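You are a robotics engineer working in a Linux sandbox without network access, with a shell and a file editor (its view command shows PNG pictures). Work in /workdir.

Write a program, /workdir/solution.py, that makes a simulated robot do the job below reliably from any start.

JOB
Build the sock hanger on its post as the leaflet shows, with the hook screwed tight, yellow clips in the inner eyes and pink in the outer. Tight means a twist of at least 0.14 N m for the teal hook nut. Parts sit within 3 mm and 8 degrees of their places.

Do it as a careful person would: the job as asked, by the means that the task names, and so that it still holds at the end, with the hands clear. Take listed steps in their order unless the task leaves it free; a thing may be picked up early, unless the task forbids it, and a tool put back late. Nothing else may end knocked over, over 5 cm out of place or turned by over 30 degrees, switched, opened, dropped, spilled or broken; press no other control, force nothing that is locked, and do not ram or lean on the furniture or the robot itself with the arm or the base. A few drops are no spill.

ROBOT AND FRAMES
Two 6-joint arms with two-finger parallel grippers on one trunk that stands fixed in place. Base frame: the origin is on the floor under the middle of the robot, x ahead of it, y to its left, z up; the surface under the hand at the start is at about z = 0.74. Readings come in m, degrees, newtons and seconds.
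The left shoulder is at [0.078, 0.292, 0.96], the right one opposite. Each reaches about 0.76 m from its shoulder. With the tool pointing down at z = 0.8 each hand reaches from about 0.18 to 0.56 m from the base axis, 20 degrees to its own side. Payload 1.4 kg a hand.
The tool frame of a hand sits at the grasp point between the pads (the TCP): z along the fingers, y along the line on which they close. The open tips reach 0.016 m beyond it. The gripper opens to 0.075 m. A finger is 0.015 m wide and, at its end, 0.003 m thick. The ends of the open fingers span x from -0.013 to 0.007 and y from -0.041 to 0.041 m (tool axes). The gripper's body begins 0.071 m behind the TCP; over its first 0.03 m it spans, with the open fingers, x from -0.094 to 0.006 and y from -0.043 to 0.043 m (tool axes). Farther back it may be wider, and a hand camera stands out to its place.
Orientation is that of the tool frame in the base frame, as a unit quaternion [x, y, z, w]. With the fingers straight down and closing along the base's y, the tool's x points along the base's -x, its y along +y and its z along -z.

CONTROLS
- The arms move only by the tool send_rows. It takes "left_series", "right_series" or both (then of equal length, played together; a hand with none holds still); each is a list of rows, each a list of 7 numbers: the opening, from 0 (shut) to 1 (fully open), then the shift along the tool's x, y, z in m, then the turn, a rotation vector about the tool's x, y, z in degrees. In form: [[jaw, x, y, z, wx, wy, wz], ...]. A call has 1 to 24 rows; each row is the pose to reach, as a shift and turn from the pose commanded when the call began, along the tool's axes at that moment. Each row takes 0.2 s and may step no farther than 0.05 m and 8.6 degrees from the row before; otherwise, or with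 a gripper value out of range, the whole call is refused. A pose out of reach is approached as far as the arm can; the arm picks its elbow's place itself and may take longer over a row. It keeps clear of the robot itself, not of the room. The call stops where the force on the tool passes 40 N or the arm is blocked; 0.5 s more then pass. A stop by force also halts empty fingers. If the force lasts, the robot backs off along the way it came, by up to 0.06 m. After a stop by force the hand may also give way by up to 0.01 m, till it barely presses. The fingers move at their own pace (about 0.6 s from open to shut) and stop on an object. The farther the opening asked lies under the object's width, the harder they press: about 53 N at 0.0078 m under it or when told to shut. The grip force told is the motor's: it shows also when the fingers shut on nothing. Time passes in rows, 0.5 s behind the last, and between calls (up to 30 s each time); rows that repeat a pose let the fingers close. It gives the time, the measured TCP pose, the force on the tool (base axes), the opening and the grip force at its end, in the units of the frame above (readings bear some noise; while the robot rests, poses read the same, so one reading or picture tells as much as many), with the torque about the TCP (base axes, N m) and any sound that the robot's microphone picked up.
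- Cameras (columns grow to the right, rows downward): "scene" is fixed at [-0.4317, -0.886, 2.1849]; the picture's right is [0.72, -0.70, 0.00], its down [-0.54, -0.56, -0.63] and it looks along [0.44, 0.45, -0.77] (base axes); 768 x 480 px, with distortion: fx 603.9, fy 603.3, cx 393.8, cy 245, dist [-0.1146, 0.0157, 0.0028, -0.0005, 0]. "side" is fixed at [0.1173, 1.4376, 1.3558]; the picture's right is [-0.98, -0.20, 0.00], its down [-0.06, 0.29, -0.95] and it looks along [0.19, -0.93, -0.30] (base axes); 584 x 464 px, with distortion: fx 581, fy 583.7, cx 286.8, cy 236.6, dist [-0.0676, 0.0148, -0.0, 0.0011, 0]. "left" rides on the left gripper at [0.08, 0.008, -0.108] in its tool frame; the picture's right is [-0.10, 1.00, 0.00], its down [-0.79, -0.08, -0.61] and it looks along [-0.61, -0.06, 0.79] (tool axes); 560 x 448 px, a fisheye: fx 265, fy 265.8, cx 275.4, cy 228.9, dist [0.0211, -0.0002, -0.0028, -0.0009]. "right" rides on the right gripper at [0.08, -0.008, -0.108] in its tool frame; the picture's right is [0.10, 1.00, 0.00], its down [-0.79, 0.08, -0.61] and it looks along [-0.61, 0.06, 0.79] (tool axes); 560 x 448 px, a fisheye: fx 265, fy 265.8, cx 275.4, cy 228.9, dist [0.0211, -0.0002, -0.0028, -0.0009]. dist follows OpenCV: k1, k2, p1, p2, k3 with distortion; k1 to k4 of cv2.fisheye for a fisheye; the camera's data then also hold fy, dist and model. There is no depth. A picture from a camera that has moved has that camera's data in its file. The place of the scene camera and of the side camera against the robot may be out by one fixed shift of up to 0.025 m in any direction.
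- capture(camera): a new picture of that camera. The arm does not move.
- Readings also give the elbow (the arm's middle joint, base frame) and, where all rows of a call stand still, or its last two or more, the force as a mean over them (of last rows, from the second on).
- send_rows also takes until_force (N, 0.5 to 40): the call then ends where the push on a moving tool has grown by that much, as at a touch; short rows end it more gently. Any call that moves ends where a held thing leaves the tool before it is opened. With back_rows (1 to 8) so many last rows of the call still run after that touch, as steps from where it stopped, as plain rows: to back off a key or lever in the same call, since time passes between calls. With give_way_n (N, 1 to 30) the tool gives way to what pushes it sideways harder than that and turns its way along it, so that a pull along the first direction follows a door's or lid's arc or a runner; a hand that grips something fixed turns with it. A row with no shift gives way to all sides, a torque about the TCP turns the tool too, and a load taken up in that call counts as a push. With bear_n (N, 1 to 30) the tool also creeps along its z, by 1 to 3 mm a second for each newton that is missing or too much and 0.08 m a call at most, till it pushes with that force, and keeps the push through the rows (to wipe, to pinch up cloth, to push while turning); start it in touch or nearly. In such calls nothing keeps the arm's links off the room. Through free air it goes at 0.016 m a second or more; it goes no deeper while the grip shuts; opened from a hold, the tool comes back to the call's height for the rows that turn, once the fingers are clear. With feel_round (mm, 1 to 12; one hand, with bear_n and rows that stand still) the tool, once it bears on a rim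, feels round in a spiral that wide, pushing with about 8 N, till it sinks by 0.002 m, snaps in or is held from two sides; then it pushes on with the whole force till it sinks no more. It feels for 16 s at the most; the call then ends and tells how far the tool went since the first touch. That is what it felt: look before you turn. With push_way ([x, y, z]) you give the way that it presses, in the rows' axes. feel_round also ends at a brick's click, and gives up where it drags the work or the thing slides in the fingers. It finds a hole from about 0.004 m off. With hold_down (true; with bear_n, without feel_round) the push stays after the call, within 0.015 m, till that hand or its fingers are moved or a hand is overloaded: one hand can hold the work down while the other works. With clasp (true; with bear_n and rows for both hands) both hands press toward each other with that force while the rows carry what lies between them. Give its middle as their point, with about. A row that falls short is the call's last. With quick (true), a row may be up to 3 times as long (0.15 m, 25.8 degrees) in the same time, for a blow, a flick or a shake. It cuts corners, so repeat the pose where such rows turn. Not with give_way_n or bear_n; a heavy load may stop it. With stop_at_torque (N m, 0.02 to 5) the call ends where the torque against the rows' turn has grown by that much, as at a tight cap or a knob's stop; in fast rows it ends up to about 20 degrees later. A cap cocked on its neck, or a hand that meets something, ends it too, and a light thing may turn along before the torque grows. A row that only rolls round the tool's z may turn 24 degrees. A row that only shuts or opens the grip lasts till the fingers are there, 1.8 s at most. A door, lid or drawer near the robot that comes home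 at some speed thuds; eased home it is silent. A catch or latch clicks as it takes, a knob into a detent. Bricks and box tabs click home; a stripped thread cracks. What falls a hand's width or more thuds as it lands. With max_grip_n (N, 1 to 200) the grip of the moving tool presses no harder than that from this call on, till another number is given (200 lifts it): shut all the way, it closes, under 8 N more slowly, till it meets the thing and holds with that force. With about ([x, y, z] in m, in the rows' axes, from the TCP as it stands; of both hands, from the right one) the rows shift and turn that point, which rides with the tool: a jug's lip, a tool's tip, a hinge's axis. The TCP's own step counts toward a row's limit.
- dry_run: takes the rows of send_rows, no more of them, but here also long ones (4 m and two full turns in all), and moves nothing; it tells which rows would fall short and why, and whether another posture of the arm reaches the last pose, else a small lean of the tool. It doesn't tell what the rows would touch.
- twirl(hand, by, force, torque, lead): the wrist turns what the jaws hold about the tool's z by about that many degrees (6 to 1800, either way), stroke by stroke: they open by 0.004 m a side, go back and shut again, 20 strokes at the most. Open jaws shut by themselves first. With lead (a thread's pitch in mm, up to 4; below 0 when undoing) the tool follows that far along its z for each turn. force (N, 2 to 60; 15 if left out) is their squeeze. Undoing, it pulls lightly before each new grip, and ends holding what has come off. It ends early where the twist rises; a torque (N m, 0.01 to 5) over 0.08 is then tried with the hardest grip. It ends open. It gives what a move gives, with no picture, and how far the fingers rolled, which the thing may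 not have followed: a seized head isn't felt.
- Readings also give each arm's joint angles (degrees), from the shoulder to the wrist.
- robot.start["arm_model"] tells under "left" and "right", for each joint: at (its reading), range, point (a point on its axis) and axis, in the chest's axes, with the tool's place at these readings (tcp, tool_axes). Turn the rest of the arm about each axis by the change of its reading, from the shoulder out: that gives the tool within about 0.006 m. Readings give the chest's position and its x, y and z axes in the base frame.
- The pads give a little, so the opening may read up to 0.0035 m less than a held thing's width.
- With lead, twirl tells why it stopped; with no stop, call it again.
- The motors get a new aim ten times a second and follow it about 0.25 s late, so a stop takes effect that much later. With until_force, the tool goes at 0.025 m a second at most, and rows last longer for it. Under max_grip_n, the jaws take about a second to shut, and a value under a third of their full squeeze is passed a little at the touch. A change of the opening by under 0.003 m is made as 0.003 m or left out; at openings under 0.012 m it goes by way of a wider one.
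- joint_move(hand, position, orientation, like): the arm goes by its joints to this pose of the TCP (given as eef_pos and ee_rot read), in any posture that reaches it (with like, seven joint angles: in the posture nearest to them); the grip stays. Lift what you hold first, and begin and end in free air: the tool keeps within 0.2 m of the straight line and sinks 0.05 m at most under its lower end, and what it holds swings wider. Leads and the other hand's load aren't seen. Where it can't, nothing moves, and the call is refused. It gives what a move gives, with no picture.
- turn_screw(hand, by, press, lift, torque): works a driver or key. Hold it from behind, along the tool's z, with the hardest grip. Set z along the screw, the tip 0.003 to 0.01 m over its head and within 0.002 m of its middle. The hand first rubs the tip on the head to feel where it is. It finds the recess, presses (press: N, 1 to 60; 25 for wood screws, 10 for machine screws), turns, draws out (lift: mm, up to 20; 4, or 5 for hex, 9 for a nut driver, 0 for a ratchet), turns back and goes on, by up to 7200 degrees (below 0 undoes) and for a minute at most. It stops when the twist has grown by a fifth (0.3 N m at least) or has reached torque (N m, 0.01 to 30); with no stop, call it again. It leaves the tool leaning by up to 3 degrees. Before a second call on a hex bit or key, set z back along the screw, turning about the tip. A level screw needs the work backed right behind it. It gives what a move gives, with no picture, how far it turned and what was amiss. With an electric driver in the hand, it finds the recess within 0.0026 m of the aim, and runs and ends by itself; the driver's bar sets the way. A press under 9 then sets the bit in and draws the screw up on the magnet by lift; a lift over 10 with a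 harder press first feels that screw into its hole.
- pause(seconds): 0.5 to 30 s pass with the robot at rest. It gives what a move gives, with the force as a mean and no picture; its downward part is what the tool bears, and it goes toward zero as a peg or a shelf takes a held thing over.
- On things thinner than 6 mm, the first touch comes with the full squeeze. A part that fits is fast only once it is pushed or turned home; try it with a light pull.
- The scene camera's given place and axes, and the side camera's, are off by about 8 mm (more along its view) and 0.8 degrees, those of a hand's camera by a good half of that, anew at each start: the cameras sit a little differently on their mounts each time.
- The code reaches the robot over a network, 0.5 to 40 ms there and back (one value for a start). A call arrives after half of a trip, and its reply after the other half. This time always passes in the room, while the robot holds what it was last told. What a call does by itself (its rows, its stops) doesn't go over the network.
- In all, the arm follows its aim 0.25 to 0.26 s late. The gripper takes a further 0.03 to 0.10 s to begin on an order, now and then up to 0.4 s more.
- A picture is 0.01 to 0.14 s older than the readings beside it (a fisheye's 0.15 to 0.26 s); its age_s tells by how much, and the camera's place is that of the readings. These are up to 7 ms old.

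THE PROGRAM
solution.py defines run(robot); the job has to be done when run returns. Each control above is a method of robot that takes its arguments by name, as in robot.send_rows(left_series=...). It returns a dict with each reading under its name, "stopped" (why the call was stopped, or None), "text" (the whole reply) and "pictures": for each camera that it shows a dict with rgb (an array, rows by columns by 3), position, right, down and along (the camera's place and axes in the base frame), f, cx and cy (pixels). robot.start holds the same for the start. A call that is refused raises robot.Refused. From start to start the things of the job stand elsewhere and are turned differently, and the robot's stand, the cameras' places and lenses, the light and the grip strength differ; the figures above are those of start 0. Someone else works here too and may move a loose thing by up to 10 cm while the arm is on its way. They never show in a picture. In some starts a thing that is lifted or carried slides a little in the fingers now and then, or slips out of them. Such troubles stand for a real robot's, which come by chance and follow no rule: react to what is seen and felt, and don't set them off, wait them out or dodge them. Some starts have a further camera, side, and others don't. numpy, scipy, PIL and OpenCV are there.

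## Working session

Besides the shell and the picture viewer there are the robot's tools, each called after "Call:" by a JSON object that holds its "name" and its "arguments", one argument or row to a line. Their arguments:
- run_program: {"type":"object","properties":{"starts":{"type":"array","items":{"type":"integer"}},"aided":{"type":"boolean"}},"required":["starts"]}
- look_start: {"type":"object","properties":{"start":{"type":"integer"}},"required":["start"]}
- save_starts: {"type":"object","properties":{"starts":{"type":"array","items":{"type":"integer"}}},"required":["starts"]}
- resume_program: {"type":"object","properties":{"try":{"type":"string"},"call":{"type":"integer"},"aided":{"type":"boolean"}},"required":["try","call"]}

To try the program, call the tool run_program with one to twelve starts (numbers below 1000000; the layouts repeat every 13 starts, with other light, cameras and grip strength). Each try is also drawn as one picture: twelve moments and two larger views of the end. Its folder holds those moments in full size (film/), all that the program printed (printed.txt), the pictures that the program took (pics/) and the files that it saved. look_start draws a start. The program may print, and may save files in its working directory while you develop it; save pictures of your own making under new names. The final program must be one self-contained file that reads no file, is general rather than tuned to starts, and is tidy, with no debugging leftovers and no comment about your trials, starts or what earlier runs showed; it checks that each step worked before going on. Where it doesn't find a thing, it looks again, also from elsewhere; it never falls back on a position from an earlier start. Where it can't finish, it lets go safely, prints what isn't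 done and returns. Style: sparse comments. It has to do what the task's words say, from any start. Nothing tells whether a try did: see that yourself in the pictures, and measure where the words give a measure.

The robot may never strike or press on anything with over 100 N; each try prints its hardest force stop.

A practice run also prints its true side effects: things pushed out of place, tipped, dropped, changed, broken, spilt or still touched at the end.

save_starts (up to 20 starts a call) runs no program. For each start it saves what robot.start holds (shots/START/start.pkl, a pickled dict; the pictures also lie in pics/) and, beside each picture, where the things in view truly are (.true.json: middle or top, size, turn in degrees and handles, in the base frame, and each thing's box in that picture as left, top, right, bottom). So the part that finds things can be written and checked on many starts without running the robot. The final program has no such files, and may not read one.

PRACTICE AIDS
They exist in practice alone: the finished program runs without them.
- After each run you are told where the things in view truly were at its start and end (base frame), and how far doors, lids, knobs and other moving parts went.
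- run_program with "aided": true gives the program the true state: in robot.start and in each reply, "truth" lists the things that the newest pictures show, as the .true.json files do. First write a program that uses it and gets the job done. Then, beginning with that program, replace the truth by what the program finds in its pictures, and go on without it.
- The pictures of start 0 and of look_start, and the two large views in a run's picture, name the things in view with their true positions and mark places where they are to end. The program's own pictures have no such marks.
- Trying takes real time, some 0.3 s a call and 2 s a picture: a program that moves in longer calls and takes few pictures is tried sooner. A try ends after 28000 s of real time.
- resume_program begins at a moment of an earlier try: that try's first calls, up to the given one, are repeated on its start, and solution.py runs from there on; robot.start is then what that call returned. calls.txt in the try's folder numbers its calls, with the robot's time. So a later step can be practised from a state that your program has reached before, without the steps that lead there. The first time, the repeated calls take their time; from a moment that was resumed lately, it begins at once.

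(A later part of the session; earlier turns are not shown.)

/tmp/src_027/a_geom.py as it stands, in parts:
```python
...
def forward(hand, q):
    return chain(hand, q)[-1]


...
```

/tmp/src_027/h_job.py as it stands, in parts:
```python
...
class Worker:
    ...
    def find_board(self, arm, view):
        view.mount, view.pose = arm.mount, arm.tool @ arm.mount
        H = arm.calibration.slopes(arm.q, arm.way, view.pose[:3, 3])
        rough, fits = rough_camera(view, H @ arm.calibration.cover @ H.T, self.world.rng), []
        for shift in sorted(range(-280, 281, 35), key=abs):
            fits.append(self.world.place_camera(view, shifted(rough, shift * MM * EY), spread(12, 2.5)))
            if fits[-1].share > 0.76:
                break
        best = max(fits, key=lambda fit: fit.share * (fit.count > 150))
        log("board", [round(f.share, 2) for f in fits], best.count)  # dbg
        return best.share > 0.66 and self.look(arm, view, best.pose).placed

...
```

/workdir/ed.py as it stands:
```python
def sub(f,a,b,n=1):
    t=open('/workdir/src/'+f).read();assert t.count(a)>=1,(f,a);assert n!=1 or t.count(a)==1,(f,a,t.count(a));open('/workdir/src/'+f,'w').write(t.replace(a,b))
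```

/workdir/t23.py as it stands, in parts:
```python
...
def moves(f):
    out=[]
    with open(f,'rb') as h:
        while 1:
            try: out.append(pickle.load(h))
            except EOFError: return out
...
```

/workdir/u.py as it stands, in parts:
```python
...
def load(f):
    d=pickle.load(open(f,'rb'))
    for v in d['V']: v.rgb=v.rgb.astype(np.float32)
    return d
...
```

```bash
cd /workdir; python3 - <<'E'
from ed import sub
sub('h_job.py','if fits[-1].share > 0.76:','if fits[-1].share > 0.65 and fits[-1].count > 150:')
sub('h_job.py','return best.share > 0.66 and','return best.share > 0.55 and')
E
cat > t72.py <<'E'
"""t72.py RUN c0 c1: joint misses of the moves"""
from u import *
from j_build import *
R=glob.glob('runs/'+sys.argv[1])[0];f=open(R+'/moves.pkl','rb')
while 1:
    try: c,hand,start,path,before,aim,q,lead,way,free=pickle.load(f)
    except EOFError: break
    if int(sys.argv[2])<=c<=int(sys.argv[3]):
        print(c,hand[0],len(path),'goal',(path[-1]/DEG).round(),'miss',((q-path[-1])/DEG).round(1),(gap(forward(hand,q),forward(hand,path[-1]))/U).round(1)[:3])
E
python3 t72.py 028_start159 82 94;  python3 t72.py 028_start159 188 197; python3 t72.py 028_start159 310 332; echo;  python3 t72.py 028_start164 60 93;python3 t72.py 028_start164 320 326
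```

```text
82 r 3 goal [ 19.  15. 134.   8.  70.  74.] miss [-0.1 -0.2  0.2 -0.2 -0.  -0.2] [-0.7 -1.1  0. ]
84 r 26 goal [ 10.  52.  49.  74.   4. -78.] miss [ 0.   0.1 -0.2  0.1 -0.1 -0.1] [ 0.2  0.5 -0.2]
85 r 5 goal [  5.  58.  57.  59.   3. -83.] miss [ 0.  -0.  -0.4  0.7  0.3  0.1] [-0.8 -0.6  2.4]
86 r 3 goal [  4.  58.  60.  57.   3. -84.] miss [ 0.   0.3 -0.1  0.3  0.   0.1] [-1.5  0.1 -2.2]
88 r 3 goal [  4.  60.  59.  56.   4. -84.] miss [ 0.  -0.  -0.1 -0.1  0.1 -0.1] [ 1.  -0.   0.7]
90 r 3 goal [  4.  62.  59.  54.   5. -84.] miss [ 0.1 -0.7 -0.3  0.5  0.2 -0.1] [1.8 0.1 7.3]
92 r 3 goal [  5.  61.  59.  55.   5. -84.] miss [-0.2 -0.2 -0.1  0.1  0.3 -0.2] [ 0.6 -2.2  2. ]
94 r 3 goal [  4.  62.  59.  54.   5. -84.] miss [-0.1 -0.8 -0.4  0.2 -0.1 -0.1] [4.1 0.1 8.3]
189 r 5 goal [-26.  61.  53.  72.  13.  79.] miss [ 0.1  0.  -0.7  0.1  0.3  0.1] [ 2.9 -1.   2.4]
191 r 3 goal [-27.  62.  55.  70.  12.  78.] miss [ 0.   0.1 -0.4  0.2 -0.  -0.1] [ 0.9 -0.2  0.9]
193 r 3 goal [-28.  62.  58.  67.  12.  78.] miss [ 0.2  0.3 -0.7 -0.5 -0.1  0.2] [ 5.6 -0.4  0.1]
195 r 3 goal [-28.  65.  50.  73.  11.  81.] miss [-0.1 -0.3  0.6 -0.6 -0.3 -0.2] [ 0.4 -0.5  0.1]
197 r 3 goal [-28.  66.  50.  72.  10.  82.] miss [ 0.  -0.9 -0.2  0.4 -0.  -0.3] [ 1.8 -0.6  8.1]
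311 r 3 goal [ 19.  44.  64.  47.  -9. -23.] miss [ 0.1  0.2 -0.5  0.3  0.  -0. ] [0.2 0.7 0.2]
312 r 9 goal [48. 45. 81. 34. 15. 49.] miss [ 0.3  1.8 -0.   0.1  0.3  0.1] [ -4.2  -2.8 -14.3]
314 r 4 goal [49. 43. 81. 38. 16. 50.] miss [-0.2  0.1 -0.   0.1  0.  -0.1] [ 1.  -1.8 -0.8]
316 r 24 goal [-50.   5.  88.  78.   0.   0.] miss [ 0.2 -0.5  0.   0.3 -0.1  0. ] [-0.3  2.5  2.3]
317 l 20 goal [-31.  46.  65.  59.  -2. -38.] miss [-0.5 -0.3  0.6 -0.5 -0.1 -0.3] [-2.5 -3.4 -0.6]
319 l 19 goal [-32.  39.  76.  56.  14.  84.] miss [-0.3 -0.3  0.6 -0.6 -0.1 -0.1] [-1.2 -1.4 -0.7]
322 l 25 goal [50.  5. 88. 78.  0.  0.] miss [-0.1 -0.   0.1 -0.2  0.4  0.2] [ 1.4 -0.4 -0.1]
324 r 30 goal [59. 63. 49. 45. 26. 58.] miss [ 0.1 -0.2  0.1  0.1  0.1  0.2] [-0.3  0.2  1.7]
326 r 3 goal [58. 66. 47. 45. 26. 58.] miss [ 0.  -0.5  1.2 -0.9 -0.   0.1] [-0.4 -0.2 -0.3]
328 r 3 goal [58. 68. 45. 44. 26. 57.] miss [-0.  -0.1  0.3 -1.3 -0.3  0. ] [1.7 3.9 1.1]
330 r 3 goal [59. 67. 45. 46. 26. 58.] miss [-0.1  0.1  0.5 -0.3  0.2  0. ] [ 0.6 -2.2 -3. ]
332 r 3 goal [58. 69. 44. 45. 26. 57.] miss [ 0.  -0.  -0.3 -0.9 -0.   0.3] [2.6 4.5 2.9]

62 r 3 goal [ 15.  20. 119.  40.  29. 108.] miss [-0.1 -0.2  0.6 -0.3  0.  -0.1] [-2.3 -1.5 -1.3]
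63 r 10 goal [-16.  34. 106.  47. -21.  73.] miss [ 0.1 -0.1  0.2  0.1  0.4 -0. ] [-1.5  0.3 -0.5]
64 r 3 goal [-16.  37. 107.  43. -21.  73.] miss [ 0.1  0.1 -0.2  0.1  0.1  0.1] [ 0.3  0.3 -0.3]
66 r 3 goal [-15.  38. 109.  39. -22.  74.] miss [-0.1  0.1  0.  -0.1  0.1 -0.2] [-0.6 -0.8 -0.9]
68 r 3 goal [-14.  40. 110.  35. -22.  76.] miss [-0.7 -1.  -0.8  1.8 -0.  -0.8] [ 1.7 -4.9  8.7]
70 r 3 goal [-14.  39. 109.  38. -21.  74.] miss [-0.3 -0.1  0.2  0.6 -0.1 -0. ] [-3.1 -0.8  0.7]
72 r 3 goal [-13.  40. 110.  36. -21.  75.] miss [-0.9 -1.  -0.5  1.9 -0.2 -0.5] [-0.4 -5.1  8.2]
73 r 4 goal [-16.  36. 107.  45. -21.  72.] miss [ 0.2  0.   0.2 -0.1 -0.1  0.2] [-0.5  1.7 -0.5]
74 r 3 goal [-18.  32. 108.  48. -21.  70.] miss [ 0.1 -0.1  0.1  0.1 -0.2  0.1] [-0.4  1.5  0.6]
75 r 4 goal [-14.  22. 109.  55. -21.  75.] miss [-0.2  0.5 -0.5  0.5 -0.2 -0.3] [ 0.4 -0.6 -0.1]
77 r 25 goal [ 14.  20. 107.  50.   1. -64.] miss [ 0.1 -0.1  0.1 -0.6 -0.  -0.1] [2.  1.4 0.3]
80 r 23 goal [  5.  18. 110.  47.   6.  78.] miss [ 0.  -0.3  0.4 -0.4 -0.   0. ] [-0.1  0.   0.3]
83 r 6 goal [-11.  22. 108.  52. -13.  79.] miss [0.  0.  0.1 0.  0.2 0.2] [-0.6 -0.2 -0.7]
84 r 4 goal [ -4.  25. 120.  36. -13.  85.] miss [ 0.4 -0.5  0.8 -0.4  0.2  0.6] [-2.4  1.7 -0.3]
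85 r 4 goal [-11.  32. 111.  39. -13.  78.] miss [ 0.2  0.5 -0.2 -0.1  0.2 -0. ] [ 0.   0.5 -2.3]
87 r 3 goal [-10.  34. 112.  36. -13.  80.] miss [ 0.2  0.5 -0.  -0.1 -0.1  0.2] [-0.5  1.2 -2.4]
89 r 3 goal [-10.  36. 114.  32. -13.  81.] miss [-0.2 -1.1 -0.6  1.8  0.  -0.3] [ 0.5 -1.5  8.3]
91 r 3 goal [-10.  36. 112.  35. -14.  79.] miss [-0.  -0.2  0.1  0.8 -0.  -0. ] [-3.4  0.5  0.8]
93 r 3 goal [-10.  37. 112.  33. -14.  79.] miss [-0.2 -1.3 -0.3  2.3  0.1 -0.2] [-2.8 -1.   8.8]
322 l 24 goal [50.  5. 88. 78.  0.  0.] miss [-0.7  0.  -0.2  0.2 -0.2 -0.6] [ 2.6 -2.   0.9]
323 r 22 goal [ 39.  57.  61.  61.  -0. -51.] miss [ 0.8 -1.4  4.1 -2.3 -0.4 -0.1] [-10.8   0.7  -5.9]
325 r 3 goal [ 39.  59.  61.  59.   0. -51.] miss [ 0.5 -1.5  4.2 -1.8 -0.7  0.1] [-12.2  -2.2  -5.7]
```

```bash
cd /workdir; ls; wc -l src/*; cat build.py; cat dev.py
```

```text
ba.py
build.py
cal.pkl
dev.py
dims.json
dims.py
ed.py
final.py
finger.json
finger2.json
layouts
lg.sh
log.txt
ml.sh
mock.py
mont.py
mounts.pkl
mv.py
pics
poses4.pkl
replay.py
rl.sh
runs
shots
solution.py
src
start0
t1.py
t10.py
t11.py
t12.py
t13.py
t14.py
t15.py
t16.py
t17.py
t18.py
t19.py
t2.py
t20.py
t21.py
t22.py
t23.py
t24.py
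t25.py
t26.py
t27.py
t28.py
t29.py
t3.py
t30.py
t31.py
t32.py
t33.py
t34.py
t35.py
t36.py
t37.py
t38.py
t39.py
t4.py
t40.py
t41.py
t42.py
t43.py
t44.py
t45.py
t46.py
t47.py
t48.py
t49.py
t5.py
t50.py
t51.py
t52.py
t53.py
t54.py
t55.py
t56.py
t57.py
t58.py
t59.py
t5h.py
t6.py
t60.py
t61.py
t62.py
t63.py
t64.py
t65.py
t66.py
t67.py
t68.py
t69.py
t7.py
t70.py
t71.py
t72.py
t8.py
t9.py
u.py
v
vc.py
vw.py
      0 src/__pycache__
    184 src/a_geom.py
    162 src/b_solids.py
    134 src/c_models.py
    268 src/d_view.py
     58 src/dbg.py
    200 src/e_arm.py
    258 src/f_world.py
    474 src/g_plan.py
    146 src/h_job.py
    216 src/i_skills.py
    249 src/j_build.py
   2349 total
import glob,re
out=[]
for f in sorted(glob.glob('/workdir/src/[a-z]_*.py')):
    t=''.join(l for l in open(f) if not re.match(r'from \w+ import \*',l) and not l.rstrip().endswith('# dbg'))
    out.append(t.strip('\n'))
head='"""Builds the sock hanger: arms, disc and hook nut on the hub, then the clips in the eyes."""\n\n'
open('/workdir/final.py','w').write(head+'\n\n\n'.join(out)+'\n')
import sys; sys.path.insert(0,'/workdir/src')
import j_build,traceback
from j_build import *
j_build.print=lambda *a: log('PRINT',*a) if not a[0].startswith('Trying') else None
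STATE.update(limit=1700,most=5)
def run(robot):
    try: j_build.run(Proxy(robot))
    except Enough: log('ENOUGH')
    except Exception: log(traceback.format_exc());raisewc: src/__pycache__: Is a directory
```

```bash
cd /workdir/src; cat a_geom.py b_solids.py c_models.py d_view.py
```

```text
import contextlib
import itertools
import math
from collections import namedtuple

import cv2
import numpy as np
from scipy.linalg import block_diag
from scipy.ndimage import minimum_filter1d
from scipy.spatial import ConvexHull
from scipy.spatial.transform import Rotation

MM = 0.001
DEG = math.pi / 180
EX, EY, EZ = np.eye(3)
HANDS = ("left", "right")


# ---------------------------------------------------------------- frames

def unit(v):
    return v / np.maximum(np.linalg.norm(v, axis=-1, keepdims=True), 1e-12)


def rot(vector):
    return Rotation.from_rotvec(vector).as_matrix()


def rotvec(matrix):
    return Rotation.from_matrix(matrix).as_rotvec()


def frame(position=(0, 0, 0), rotation=np.eye(3)):
    position, rotation = np.asarray(position, float), np.asarray(rotation, float)
    T = np.zeros(np.broadcast_shapes(position.shape[:-1], rotation.shape[:-2]) + (4, 4))
    T[..., :3, :3], T[..., :3, 3], T[..., 3, 3] = rotation, position, 1
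    return T


def skew(v):
    return np.array([[0, -v[2], v[1]], [v[2], 0, -v[0]], [-v[1], v[0], 0]])


def spin(axis, angle):
    angle, K = np.asarray(angle, float)[..., None, None], skew(axis)
    return frame(rotation=np.eye(3) + np.sin(angle) * K + (1 - np.cos(angle)) * (K @ K))


def inv(T):
    back = np.swapaxes(T[..., :3, :3], -1, -2)
    return frame(-(back @ T[..., :3, 3:])[..., 0], back)


def apply(T, points):
    """Points moved by one pose, or by each of many."""
    shift = T[..., :3, 3]
    return np.asarray(points) @ np.swapaxes(T[..., :3, :3], -1, -2) + (shift if T.ndim == 2 else shift[..., None, :])


def nudged(T, step):
    """T shifted and turned about its own origin, along the outer axes."""
    return frame(T[..., :3, 3] + step[..., :3], rot(step[..., 3:]) @ T[..., :3, :3])


def gap(T, start):
    """The step for which nudged(start, step) is T."""
    return np.r_[T[:3, 3] - start[:3, 3], rotvec(T[:3, :3] @ start[:3, :3].T)]


def shifted(T, shift):
    return frame(T[..., :3, 3] + shift, T[..., :3, :3])


def lever(offset):
    """Turns a step about one point into the same step about a point that far from it."""
    return np.block([[np.eye(3), -skew(offset)], [np.zeros((3, 3)), np.eye(3)]])


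def spread(shift, turn):
    """Covariance of a pose from its deviations in mm and degrees."""
    return np.diag(np.r_[np.ones(3) * shift * MM, np.ones(3) * turn * DEG] ** 2)


def along(axis, side=None):
    z = unit(np.asarray(axis, float))
    if side is None:
        side = EX if abs(z[0]) < 0.9 else EY
    x = unit(side - z * (side @ z))
    return np.column_stack([x, np.cross(z, x), z])


def tool_pose(position, heading=0.0, pitch=0.0, roll=0.0):
    """Fingers down, camera behind; pitch swings the fingers toward the heading."""
    turn = spin(EZ, heading) @ spin(EY, math.pi - np.asarray(pitch)) @ spin(EX, roll)
    return frame(position, turn[..., :3, :3])


def heading(pose):
    return math.atan2(pose[1, 0], pose[0, 0])


def wrap(angle):
    return (angle + math.pi) % (2 * math.pi) - math.pi


# ---------------------------------------------------------------- kinematics

SHOULDER = {"left": np.array([0.06, 0.3, 0.96]), "right": np.array([0.06, -0.3, 0.96])}
AXES = np.array([EZ, EY, EY, EY, EX, EZ])
LINKS = np.array([[0.02, 0, 0], [0, 0, 0.264], [-0.06, 0, 0.245], [0, 0, 0.074], [0, 0, 0],
                  [0.044, 0, 0.1663]])
LIMITS = np.radians([[-110, 110], [-60, 115], [21, 170], [-87, 87], [-85, 85], [-117, 117]])
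TRUE_LIMITS = np.radians([[-120, 120], [-80, 118], [0, 175], [-91, 91], [-88, 88], [-119, 119]])


def chain(hand, q):
    """Frames at the six joints and at the TCP."""
    q = np.asarray(q)
    frames = [frame(SHOULDER[hand] + np.zeros(q.shape[:-1] + (3,)))]
    for i in range(6):
        frames.append(frames[-1] @ spin(AXES[i], q[..., i]) @ frame(LINKS[i]))
    return frames


def forward(hand, q):
    return chain(hand, q)[-1]


def jacobian(hand, q):
    frames = chain(hand, q)
    axes = np.array([F[:3, :3] @ axis for F, axis in zip(frames, AXES)])
    levers = frames[-1][:3, 3] - np.array([F[:3, 3] for F in frames[:6]])
    return np.hstack([np.cross(axes, levers), axes]).T


def inverse(hand, T):
    """Joint angles for TCP poses; out of reach, the elbow comes out more than straight."""
    R = T[..., :3, :3]
    wrist = T[..., :3, 3] - R @ LINKS[5] - SHOULDER[hand]
    swing = np.arctan2(wrist[..., 1], wrist[..., 0])
    R = spin(EZ, -swing)[..., :3, :3] @ R
    pitch = np.arctan2(R[..., 0, 2], R[..., 2, 2]) % (2 * math.pi)
    out = np.hypot(wrist[..., 0], wrist[..., 1]) - LINKS[0, 0] - LINKS[3, 2] * np.sin(pitch)
    up = wrist[..., 2] - LINKS[3, 2] * np.cos(pitch)
    upper, fore = np.linalg.norm(LINKS[1:3], axis=1)
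    cosine = (out ** 2 + up ** 2 - upper ** 2 - fore ** 2) / (2 * upper * fore)
    bend, beyond = np.arccos(np.clip(cosine, -1, 1)), np.arccosh(np.maximum(cosine, 1))
    lift = np.arctan2(out, up) - np.arctan2(fore * np.sin(bend), upper + fore * np.cos(bend))
    elbow = bend + math.atan2(-LINKS[2, 0], LINKS[2, 2])
    return np.stack([swing, lift, elbow - beyond, pitch - lift - elbow, -np.arcsin(np.clip(R[..., 1, 2], -1, 1)),
                     np.arctan2(R[..., 1, 0], R[..., 1, 1])], axis=-1)


def slack(q, limits=LIMITS):
    """Angle left to the nearest joint limit."""
    return np.minimum(q - limits[:, 0], limits[:, 1] - q).min(axis=-1)


def trunk_room(tools):
    """Room between the hand and the robot's own stand and shoulders."""
    spheres = np.array([(-34, 25, -48, 36), (-34, -25, -48, 36), (94, 0, -123, 5), (8, 39, 8, 2), (8, -39, 8, 2)]) * MM
    x, y, z = np.moveaxis(apply(tools, spheres[:, :3]), -1, 0)
    stand = np.linalg.norm(np.maximum([x - 0.164, abs(y) - 0.435, z - 0.865], 0), axis=0)
    shoulder = np.linalg.norm([x - 0.06, abs(y) - 0.3, np.maximum(z - 0.975, 0)], axis=0) - 0.063
    return (np.minimum(stand, shoulder) - spheres[:, 3]).min(-1)


def weight_torques(hand, q):
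    frames = chain(hand, q)
    origins = [F[:3, 3] for F in frames]
    masses = [(1, 1.3, (origins[1] + origins[2]) / 2), (2, 1.0, (origins[2] + origins[3]) / 2),
              (3, 0.45, origins[4]), (5, 0.9, apply(frames[6], [-0.044, 0, -0.1]))]
    moments = [sum(mass * (centre - origins[j]) for link, mass, centre in masses if link >= j) for j in range(6)]
    return np.array([frames[j][:3, :3] @ AXES[j] @ skew(9.81 * EZ) @ moments[j] for j in range(6)])


def read_joints(reply, hand):
    """Joint angles, sharpened by the finer reading of the TCP."""
    q = np.radians(np.delete(reply[hand + "_joint angles"], 2)) - [0, 0, 0, 0, math.pi / 2, 0]
    if hand == "left":
        q *= [-1, 1, 1, 1, -1, -1]
    J = jacobian(hand, q)[:3]
    miss = reply[hand + "_eef_pos"] - forward(hand, q)[:3, 3]
    return q + J.T @ np.linalg.solve(J @ J.T + 0.1 ** 2 * np.eye(3), miss)
from a_geom import *


# ---------------------------------------------------------------- solids

ROOM, GREY, WOOD, WHITE, TEAL, YELLOW, PINK, BLACK, STEEL, RIM = range(10)
PLANES = 10


class Solid:
    """A convex hull or a tube, with samples of its edges: point, tangent and both faces' normals."""

    def __init__(self, colour, edges, centre, radius, planes=None, tube=None, place=np.eye(4)):
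        self.colour, self.edges, self.centre, self.radius = colour, edges, centre, radius
        self.planes = np.zeros((PLANES, 4)) if planes is None else planes
        self.tube = np.zeros(3) if tube is None else tube
        self.place, self.back = place, inv(place)

    def distance(self, points):
        if not self.tube[0]:
            return (points @ self.planes[:, :3].T + self.planes[:, 3]).max(1)
        local = apply(self.back, points)
        radius = np.hypot(local[:, 0], local[:, 1])
        out = np.maximum(radius - self.tube[0], self.tube[1] - radius if self.tube[1] else -1)
        up = abs(local[:, 2]) - self.tube[2]
        return np.where((out > 0) & (up > 0), np.hypot(out, up), np.maximum(out, up))


def fractions(count):
    return (np.arange(count) + 0.5) / count


def hull(colour, corners, step=4 * MM):
    corners = np.asarray(corners, float)
    shell = ConvexHull(corners)
    edges = []
    for i, j in zip(*np.nonzero(shell.neighbors > np.arange(len(shell.neighbors))[:, None])):
        first, second = shell.equations[i, :3], shell.equations[shell.neighbors[i, j], :3]
        if first @ second < 0.99999:
            a, b = corners[np.delete(shell.simplices[i], j)]
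            for f in fractions(max(1, round(np.linalg.norm(b - a) / step))):
                edges.append([a + f * (b - a), unit(b - a), first, second])
    planes = np.unique(shell.equations.round(7) + 0.0, axis=0)
    planes = planes[np.minimum(np.arange(PLANES), len(planes) - 1)]
    centre = (corners.min(0) + corners.max(0)) / 2
    return Solid(colour, np.array(edges), centre, np.linalg.norm(corners - centre, axis=1).max(), planes=planes)


def box(colour, xs, ys, zs, place=np.eye(4), step=4 * MM):
    return hull(colour, apply(place, np.array(list(itertools.product(xs, ys, zs))) * MM), step)


def tube(colour, start, end, radius, bore=0.0, rims=True):
    start, end, radius, bore = np.array(start) * MM, np.array(end) * MM, radius * MM, bore * MM
    half = np.linalg.norm(end - start) / 2
    place = frame((start + end) / 2, along(end - start))

    def spoke(angle):
        return np.array([math.cos(angle), math.sin(angle), 0])

    edges = []
    for r, out in ((radius, 1), (bore, -1)) if rims else ():
        for angle in 2 * math.pi * fractions(max(12, round(r * 2500))) if r else ():
            for z in (-1, 1):
                edges.append([r * spoke(angle) + z * half * EZ, spoke(angle + math.pi / 2), z * EZ, out * spoke(angle)])
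    for angle in 2 * math.pi * fractions(36):
        for f in fractions(max(1, round(half / (1.5 * MM)))):
            edges.append([radius * spoke(angle) + (2 * f - 1) * half * EZ, EZ,
                          spoke(angle - 5 * DEG), spoke(angle + 5 * DEG)])
    edges = np.array(edges) @ place[:3, :3].T
    edges[:, 0] += place[:3, 3]
    return Solid(colour, edges, place[:3, 3], math.hypot(radius, half), tube=np.array([radius, bore, half]), place=place)


def upright(colour, x, y, low, high, radius, bore=0.0):
    return tube(colour, (x, y, low), (x, y, high), radius, bore)


def within(points, low, high):
    found = np.nonzero((points[:, 1] > low[1]) & (points[:, 1] < high[1]))[0]
    rest = points[found]
    return found[(rest[:, 0] > low[0]) & (rest[:, 0] < high[0]) & (rest[:, 2] > low[2]) & (rest[:, 2] < high[2])]


def thinned(points, count):
    """So many of the points, spread as evenly as they can be."""
    chosen, room = [0], np.full(len(points), np.inf)
    while len(chosen) < count:
        room = np.minimum(room, np.linalg.norm(points - points[chosen[-1]], axis=1))
        chosen.append(room.argmax())
    return points[chosen]


class Shape:
    """Solids that make up one rigid thing."""

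    def __init__(self, solids):
        self.solids = solids
        self.edges = np.concatenate([s.edges for s in solids])
        self.edge_colour = np.concatenate([np.full(len(s.edges), s.colour) for s in solids])
        for name in ("colour", "centre", "radius", "planes", "tube", "place"):
            setattr(self, name, np.array([getattr(s, name) for s in solids]))
        self.bounds = np.array([[s.edges[:, 0].min(0), s.edges[:, 0].max(0)] for s in solids])
        self.low, self.high = self.bounds[:, 0].min(0), self.bounds[:, 1].max(0)

    def distance(self, points, far=15 * MM):
        """Signed distance of points from the shape, up to a limit."""
        result = np.full(len(points), far)
        near = within(points, self.low - far, self.high + far)
        for solid, (low, high) in zip(self.solids, self.bounds) if len(near) else ():
            close = near[within(points[near], low - far, high + far)]
            result[close] = np.minimum(result[close], solid.distance(points[close]))
        return result


class Scene:
    """Shapes at their poses, for casting rays."""

    def __init__(self, items):
        self.items = items
        self.owner = np.concatenate([np.full(len(shape.colour), i) for i, (shape, _) in enumerate(items)])
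        self.centre = np.concatenate([apply(T, shape.centre) for shape, T in items])
        self.local = inv(np.concatenate([T @ shape.place for shape, T in items]))
        for name in ("colour", "radius", "planes", "tube"):
            setattr(self, name, np.concatenate([getattr(shape, name) for shape, _ in items]))

    def cast(self, eye, rays):
        """For each ray: the distance, colour and item of the first hit."""
        offset = self.centre - eye
        reach = rays @ offset.T
        near = ((offset ** 2).sum(1) - reach ** 2 < self.radius ** 2) & (reach > -self.radius)
        ray, solid = np.nonzero(near)
        origin = (self.local[:, :3, :3] @ eye + self.local[:, :3, 3])[solid]
        way = np.einsum("nij,nj->ni", self.local[solid, :3, :3], rays[ray])
        is_tube = self.tube[solid, 0] > 0
        distance = np.empty(len(ray))
        distance[is_tube] = hit_tubes(origin[is_tube], way[is_tube], self.tube[solid[is_tube]])
        distance[~is_tube] = hit_hulls(origin[~is_tube], way[~is_tube], self.planes[solid[~is_tube]])
        depth, colour, owner = np.full(len(rays), np.inf), np.full(len(rays), ROOM), np.full(len(rays), -1)
        np.minimum.at(depth, ray, distance)
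        first = np.isfinite(distance) & (distance == depth[ray])
        colour[ray[first]], owner[ray[first]] = self.colour[solid[first]], self.owner[solid[first]]
        return depth, colour, owner


def hit_hulls(origin, way, planes):
    height = np.einsum("nkj,nj->nk", planes[..., :3], origin) + planes[..., 3]
    slope = np.einsum("nkj,nj->nk", planes[..., :3], way) + 1e-12
    t = -height / slope
    enter, leave = np.where(slope < 0, t, -np.inf).max(1), np.where(slope > 0, t, np.inf).min(1)
    return np.where((enter < leave) & (enter > 0), enter, np.inf)


def hit_tubes(origin, way, size):
    a = (way[:, :2] ** 2).sum(1) + 1e-12
    middle = -(origin[:, :2] * way[:, :2]).sum(1) / a
    miss = (origin[:, :2] ** 2).sum(1) - a * middle ** 2
    outer, inner = np.sqrt(np.maximum(size[:, :2].T ** 2 - miss, 0) / a)
    ends = (np.array([[-1], [1]]) * size[:, 2] - origin[:, 2]) / (way[:, 2] + 1e-12)
    enter, leave = np.maximum(middle - outer, ends.min(0)), np.minimum(middle + outer, ends.max(0))
    enter = np.where(abs(enter - middle) < inner, middle + inner, enter)
    return np.where((enter < leave) & (enter > 0), enter, np.inf)
from b_solids import *


# ---------------------------------------------------------------- the kit, in mm from the floor under the hub

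TABLE_TOP, MAT_TOP, RAIL_TOP, DECK = 740, 749, 759, 817
SLOTS = np.radians([45, -45, 135, -135])
RACKS, RACK_HOLES = (-95, 15), (-205, -259, -313, -367)
PEG, INNER_EYE, OUTER_EYE = 20.1, 54.6, 114.6
ARM_THICK, DISC_THICK = 10, 8
NUT_SEAT, THREAD, STUD_TOP = 835, 6.4, 847
RING, RING_HEIGHT = 19.9, 55.7
AIRER = -535 * MM


def board_shape():
< truncated lines 363-470 >
...4, 90)],
              [placed(x, y, DECK, math.pi / 2) for x in RACKS for y in RACK_HOLES], turns(24))
         for name, colour in (("yellow", YELLOW), ("pink", PINK))]
KINDS = [ARM, DISC, NUT] + CLIPS

ARM_PLACES = spin(EZ, SLOTS) @ placed(PEG, 0, DECK)
EYES = {CLIPS[0]: placed(INNER_EYE, 0, ARM_THICK), CLIPS[1]: placed(OUTER_EYE, 0, ARM_THICK)}
PLACES = {ARM: ARM_PLACES, DISC: placed(0, 0, DECK + ARM_THICK)[None], NUT: placed(0, 0, NUT_SEAT + THREAD)[None],
          **{kind: ARM_PLACES @ eye for kind, eye in EYES.items()}}
ENTRIES = {ARM: (9,), DISC: (20,), NUT: (STUD_TOP + 1 - NUT_SEAT - THREAD,), CLIPS[0]: (60, 46, 10), CLIPS[1]: (60, 46, 10)}
LOOKALIKES = {ARM: placed(INNER_EYE + OUTER_EYE, 0, 0, math.pi), NUT: spin(EZ, math.pi)}
from c_models import *


# ---------------------------------------------------------------- pictures

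PAINT = np.array([[120, 120, 120], [135, 127, 116], [205, 170, 125], [225, 225, 230], [45, 165, 175],
                  [230, 200, 40], [235, 135, 190], [30, 30, 33], [100, 100, 110], [175, 175, 180]], float)


def tint(rgb):
    """Hue and saturation, and a little of the brightness: a measure that shade hardly changes."""
    light = rgb.mean(-1, keepdims=True)
    return (rgb - light) / (light + 25) + 0.05 * np.log(light + 25)


def unclipped(rgb):
    """Undoes the camera's compression of highlights."""
    return rgb + 0.085 * np.maximum(rgb - 195, 0) ** 2


def contrast_table():
    """For each pair of colours, the mix of tints that steps by about one between them."""
    step = tint(PAINT)[:, None] - tint(PAINT)[None]
    for pair in ((WHITE, GREY), (WHITE, RIM), (RIM, GREY), (BLACK, GREY), (BLACK, WHITE), (BLACK, RIM), (BLACK, ROOM)):
        for a, b in (pair, pair[::-1]):
            step[a, b] = step[a, b].mean()
    step[STEEL] = step[:, STEEL] = 0
    for colour in (GREY, WOOD, WHITE, RIM):
        step[colour, ROOM] = step[ROOM, colour] = 0
    return step / np.maximum((step ** 2).sum(-1, keepdims=True), 1e-9)


CONTRAST = contrast_table()


class View:
    """One picture with its lens and the pose of its camera."""

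    def __init__(self, picture):
        self.rgb = np.asarray(picture["rgb"], np.float32)
        self.focal = np.array([picture["f"], picture.get("fy", picture["f"])])
        self.middle = np.array([picture["cx"], picture["cy"]])
        self.dist = np.asarray(picture.get("dist", np.zeros(5)), float)
        self.fisheye = picture.get("model") == "fisheye"
        axes = np.column_stack([picture[name] for name in ("right", "down", "along")])
        self.pose = frame(picture["position"], Rotation.from_matrix(axes).as_matrix())
        self.mount, self.width = np.eye(4), 0.0
        self.white, self.grey, self.casts = np.ones(3, np.float32), 130.0, []

    def bent(self, angle):
        return angle * np.polyval(np.r_[self.dist[3::-1], 1], angle ** 2)

    def pixels(self, local):
        if self.fisheye:
            side = np.hypot(local[..., :1], local[..., 1:2]) + 1e-12
            flat = local[..., :2] / side * self.bent(np.minimum(np.arctan2(side, local[..., 2:]), 1.6))
        else:
            flat = np.clip(local[..., :2] / np.maximum(local[..., 2:], 1e-3), -1.2, 1.2)
            flat = flat * np.polyval([self.dist[1], self.dist[0], 1], (flat ** 2).sum(-1, keepdims=True))
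        return flat * self.focal + self.middle

    def project(self, points):
        return self.pixels((points - self.pose[:3, 3]) @ self.pose[:3, :3])

    def rays(self, pixels):
        flat = (pixels - self.middle) / self.focal
        size = np.linalg.norm(flat, axis=-1, keepdims=True) + 1e-12
        true = size.copy()
        for _ in range(5):
            true += size - (self.bent(true) if self.fisheye
                            else true * np.polyval([self.dist[1], self.dist[0], 1], true ** 2))
        angle = true if self.fisheye else np.arctan(true)
        return np.concatenate([flat / size * np.sin(angle), np.cos(angle)], axis=-1) @ self.pose[:3, :3].T

    def on_level(self, pixels, z):
        rays = self.rays(pixels)
        return self.pose[:3, 3] + rays * ((z - self.pose[2, 3]) / np.minimum(rays[..., 2:], -1e-3))

    def inside(self, pixels, margin=4):
        ok = ((pixels > margin) & (pixels < np.array(self.rgb.shape[1::-1]) - 1 - margin)).all(-1)
        if self.fisheye:
            ok &= np.linalg.norm(pixels - self.middle, axis=-1) < 1.06 * self.focal[0] - margin
        return ok

    def sample(self, pixels, image=None):
        pixels = pixels.astype(np.float32)
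        return cv2.remap(self.rgb if image is None else image, pixels[..., 0], pixels[..., 1], cv2.INTER_LINEAR,
                         borderMode=cv2.BORDER_REPLICATE)

    @property
    def tool(self):
        return self.pose @ inv(self.mount)

    def render(self, items, step=3):
        """Distance, colour and item that each pixel should show, with the gripper in view."""
        height, width = self.rgb.shape[:2]
        pixels = np.stack(np.meshgrid(np.arange(0, width, step), np.arange(0, height, step)), -1) + (step - 1) / 2
        maps = Scene(items + gripper_items(self.tool, self.width)).cast(self.pose[:3, 3], self.rays(pixels.reshape(-1, 2)))
        maps[0][~self.inside(pixels, 1).ravel()] = 0
        return [m.reshape(pixels.shape[:2]).repeat(step, 0).repeat(step, 1)[:height, :width] for m in maps]

    def balance(self, before, items):
        """Takes the mat, in this picture and the earlier ones, as the measure of colour cast and brightness."""
        mat = self.rgb[self.render(items, 6)[1] == GREY]
        self.white, self.grey, self.casts = before.white, before.grey, before.casts
        if len(mat) > 12000:
            cast = (np.median(mat, 0) + 1) / PAINT[GREY]
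            self.casts = self.casts + [cast / cast.mean()]
            self.white, self.grey = np.float32(np.median(self.casts, 0)), np.percentile(mat[:, 1], 70)

    def mask(self, colour, leeway=0.0):
        r, g, b = np.moveaxis(cv2.GaussianBlur(self.rgb, (0, 0), 0.7) / self.white, -1, 0)
        light = (r + g + b) / 3 + 10
        red, yellow, margin = (r - g) / light, (g - b) / light, 4 / light - leeway
        if colour == TEAL:
            return (red < -0.12 - margin) & (abs(yellow) < 0.3)
        if colour == PINK:
            return (red > 0.11 + margin) & (red - 3.5 * yellow > 0.37 + 2 * margin)
        if colour == YELLOW:
            return yellow > 0.27 + 0.68 * np.maximum(red, 0) + margin
        if colour == WOOD:
            return (b < 0.8 * r) & (g < r) & (g > b)
        if leeway:
            return (yellow < 0.06) | (g > 1.2 * self.grey) & (b > 0.8 * r)
        return (b > 0.83 * r) & (g > 0.83 * r) & (r > 0.88 * g) & (g > 1.25 * self.grey) & (yellow < 0.09)

    def possible(self, colour):
        """Pixels that may be of the colour, in glare or in shade."""
        return self.mask(colour, 0.1) | (self.rgb.max(-1) < 0.35 * self.grey) | (np.median(self.rgb, -1) > 236)


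class Outline:
    """The visible outline of some of a scene's items, with the picture's edge strength across it."""

    def __init__(self, view, scene, indices, span, most=900):
        self.view, self.span = view, span
        eye = view.pose[:3, 3]
        found = []
        for i in indices:
            shape, T = scene.items[i]
            sight = shape.edges[:, 0] - apply(inv(T), eye)
            keep = np.nonzero((sight * shape.edges[:, 2]).sum(1) * (sight * shape.edges[:, 3]).sum(1) < 0)[0]
            edges = shape.edges[keep] @ T[:3, :3].T
            edges[:, 0] += T[:3, 3]
            found.append((edges, shape.edge_colour[keep], np.full(len(keep), i), keep))
        edges, colour, item, number = map(np.concatenate, zip(*found))
        points = edges[:, 0]
        pixels = view.project(points)
        normal = unit(view.project(points + 1e-4 * edges[:, 1]) - pixels)[:, ::-1] * [1, -1]
        outward = view.project(points + 1e-4 * (edges[:, 2] + edges[:, 3])) - pixels
        normal *= np.sign((normal * outward).sum(1))[:, None]
        keep = np.nonzero(view.inside(pixels))[0]
        keep = keep[::max(1, len(keep) // (2 * most))]
        probes = pixels[keep] + np.array([-0.3, -2.0, 0.6, 2.5])[:, None, None] * normal[keep]
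        depth, seen, _ = (a.reshape(4, -1) for a in scene.cast(eye, view.rays(probes.reshape(-1, 2))))
        distance = np.linalg.norm(points[keep] - eye, axis=1)
        clear = ((seen[0] == colour[keep]) & (seen[1] == seen[0]) & (seen[2] == seen[3])
                 & (depth[0] > distance - 6 * MM) & (depth[2] > distance - 6 * MM)
                 & CONTRAST[colour[keep], seen[2]].any(1))
        keep, self.beyond = keep[clear], seen[2][clear]
        self.points, self.pixels, self.normal = points[keep], pixels[keep], normal[keep]
        self.item, self.colour, self.number = item[keep], colour[keep], number[keep]
        self.offsets = np.arange(-span, span + 0.01, 0.5 if span < 8 else 1.0)
        self.strength, self.steep = self.profiles() if len(keep) else np.zeros((2, 0, len(self.offsets)))

    def profiles(self):
        """Across the outline: how far the colours step the expected way, and how steeply they change at all."""
        step = self.offsets[1] - self.offsets[0]
        taps = np.arange(-6, 7) * step
        offsets = np.arange(-self.span + taps[0], self.span - taps[0] + 0.01, step)
        spots = self.pixels[:, None] + offsets[:, None] * self.normal[:, None]
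        across = self.normal[:, None, ::-1] * [0.9, -0.9]
        colours = (self.view.sample(spots + across) + self.view.sample(spots - across)) / 2

        def slope(values, width):
            kernel = -taps * np.exp(-0.5 * (taps / width) ** 2)
            return np.lib.stride_tricks.sliding_window_view(values, len(taps), axis=1) @ (kernel / kernel[:6].sum())

        strength = slope(np.einsum("nkc,nc->nk", tint(unclipped(colours)), CONTRAST[self.colour, self.beyond]), 1.3)
        either_way = np.isin(self.colour, (WHITE, RIM)) & np.isin(self.beyond, (WHITE, RIM, GREY)) & ((self.colour == RIM) | (self.beyond == RIM))
        strength[either_way] = abs(strength[either_way])
        change = slope(colours, 0.3 + 0.8 * step)
        steep = np.linalg.norm(change - 0.6 * change.mean(-1, keepdims=True), axis=-1)
        return strength * self.view.inside(spots[:, 6:-6], 2), steep

    def slopes(self, origin):
        """Pixels that each point moves outward for a shift of the item and a turn about the origin."""
        shift = np.stack([((self.view.project(self.points + 1e-5 * e) - self.pixels) * self.normal).sum(1) / 1e-5
                          for e in np.eye(3)], axis=1)
        return np.hstack([shift, np.cross(self.points - origin, shift)])

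    def matches(self, expected, width):
        """Offset of the best edge near the expected one, and how well it shows."""
        before, steep, after = self.steep[:, :-2], self.steep[:, 1:-1], self.steep[:, 2:]
        trust = ((steep >= before) & (steep > after)) * np.clip(self.strength[:, 1:-1] / 0.3 - 0.3, 0, 1)
        near = np.exp(-0.5 * ((self.offsets[1:-1] - expected[:, None]) / width) ** 2)
        best = np.arange(len(steep)), (trust * np.sqrt(steep) * near).argmax(1)
        curve = np.minimum(before[best] - 2 * steep[best] + after[best], -1e-9)
        fine = np.clip(0.5 * (before[best] - after[best]) / curve, -0.5, 0.5)
        return self.offsets[1:-1][best[1]] + fine * (self.offsets[1] - self.offsets[0]), trust[best]


def best_overlay(outlines, slopes, mean, cover, tries=1200):
    """The step that lays the outlines best on edges, searched within the given spread."""
    rng = np.random.default_rng(0)
    weight = np.linalg.inv(cover)
    J = np.concatenate(slopes)
    offsets = outlines[0].offsets
    strength = np.clip(np.concatenate([o.strength for o in outlines]), -0.1, 0.5).astype(np.float32)
    pick = rng.permutation(len(J))[:260]
    J, strength = J[pick], np.pad(strength[pick], ((0, 0), (1, 1)))
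    steps = rng.multivariate_normal(mean, cover, 2 * tries)
    for blur in (4.0, 3.0, 2.0, 1.5, 1.0):
        soft = cv2.GaussianBlur(strength, (0, 1), blur) * math.sqrt(blur)
        k = np.clip((steps @ J.T - offsets[0]) / (offsets[1] - offsets[0]) + 1.5, 0, len(offsets) + 1).astype(int)
        score = soft[np.arange(len(J)), k].mean(1) - 0.001 * ((steps - mean) @ weight * (steps - mean)).sum(1)
        best = steps[np.argsort(-score)[:30]]
        jitter = np.linalg.inv(J.T @ J / len(J) / (0.6 * blur) ** 2 + 4 * weight)
        steps = best[rng.integers(30, size=tries)] + rng.multivariate_normal(0 * mean, jitter, tries)
    return best[0]


def settle(outlines, slopes, mean, cover, step, widths):
    """Robust least squares for the step; also its covariance and the share of the outline that was found."""
    J, weight = np.concatenate(slopes), np.linalg.inv(cover)
    noise = 0.5 ** 2 * (1 + len(J) / 60)
    for width in widths:
        offset, trust = map(np.concatenate, zip(*(o.matches(s @ step, width) for o, s in zip(outlines, slopes))))
        for _ in range(3):
            w = trust * np.maximum(1 - ((offset - J @ step) / (1.5 * width)) ** 2, 0) ** 2
            information = J.T @ (J * w[:, None]) / noise + weight
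            step = np.linalg.solve(information, J.T @ (w * offset) / noise + weight @ mean)
    return step, np.linalg.inv(information), (trust > 0) & (abs(offset - J @ step) < 1.2)


class Fit:
    def __init__(self, pose, cover, hits):
        self.pose, self.cover, self.count, self.total = pose, cover, int(hits.sum()), len(hits)
        self.share = hits.mean() if len(hits) else 0.0


def align(trace, prior, cover, sign=1, start=None, spans=(30, 6, 3)):
    """The pose, near the prior, at which trace(pose, span) gives outlines that lie on the pictures' edges."""
    pose = prior if start is None else start
    fit = Fit(pose, cover, np.zeros(0, bool))
    for span in spans:
        outlines = trace(pose, span)
        slopes = [sign * o.slopes(pose[:3, 3]) for o in outlines]
        if sum(map(len, slopes)) < 8:
            return Fit(pose, cover, np.zeros(0, bool))
        mean, step = gap(prior, pose), np.zeros(6)
        if span > 8:
            step = best_overlay(outlines, slopes, mean, cover)
        step, posterior, hits = settle(outlines, slopes, mean, cover, step, {6: (3, 2, 1.5), 3: (1.5, 1)}.get(span, (3, 2)))
        pose = nudged(pose, step)
        fit = Fit(pose, posterior, hits)
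    return fit


def anneal(score, poses, schedule, rng, kept=40, tries=900, freedom=1):
    """Improves poses by trying ever smaller steps from the best ones; the best come first."""
    for shift, turn, blur in schedule:
        values = score(poses, blur)
        best = np.argsort(-values)[:kept]
        parents, values = poses[best], values[best]
        steps = rng.normal(size=(tries, 6)) * rng.uniform(0.3, 1.2, (tries, 1)) * np.sqrt(np.diag(spread(shift, turn)))
        poses = np.concatenate([parents, nudged(parents[rng.integers(len(parents), size=tries)], steps * freedom)])
    return parents, values
```

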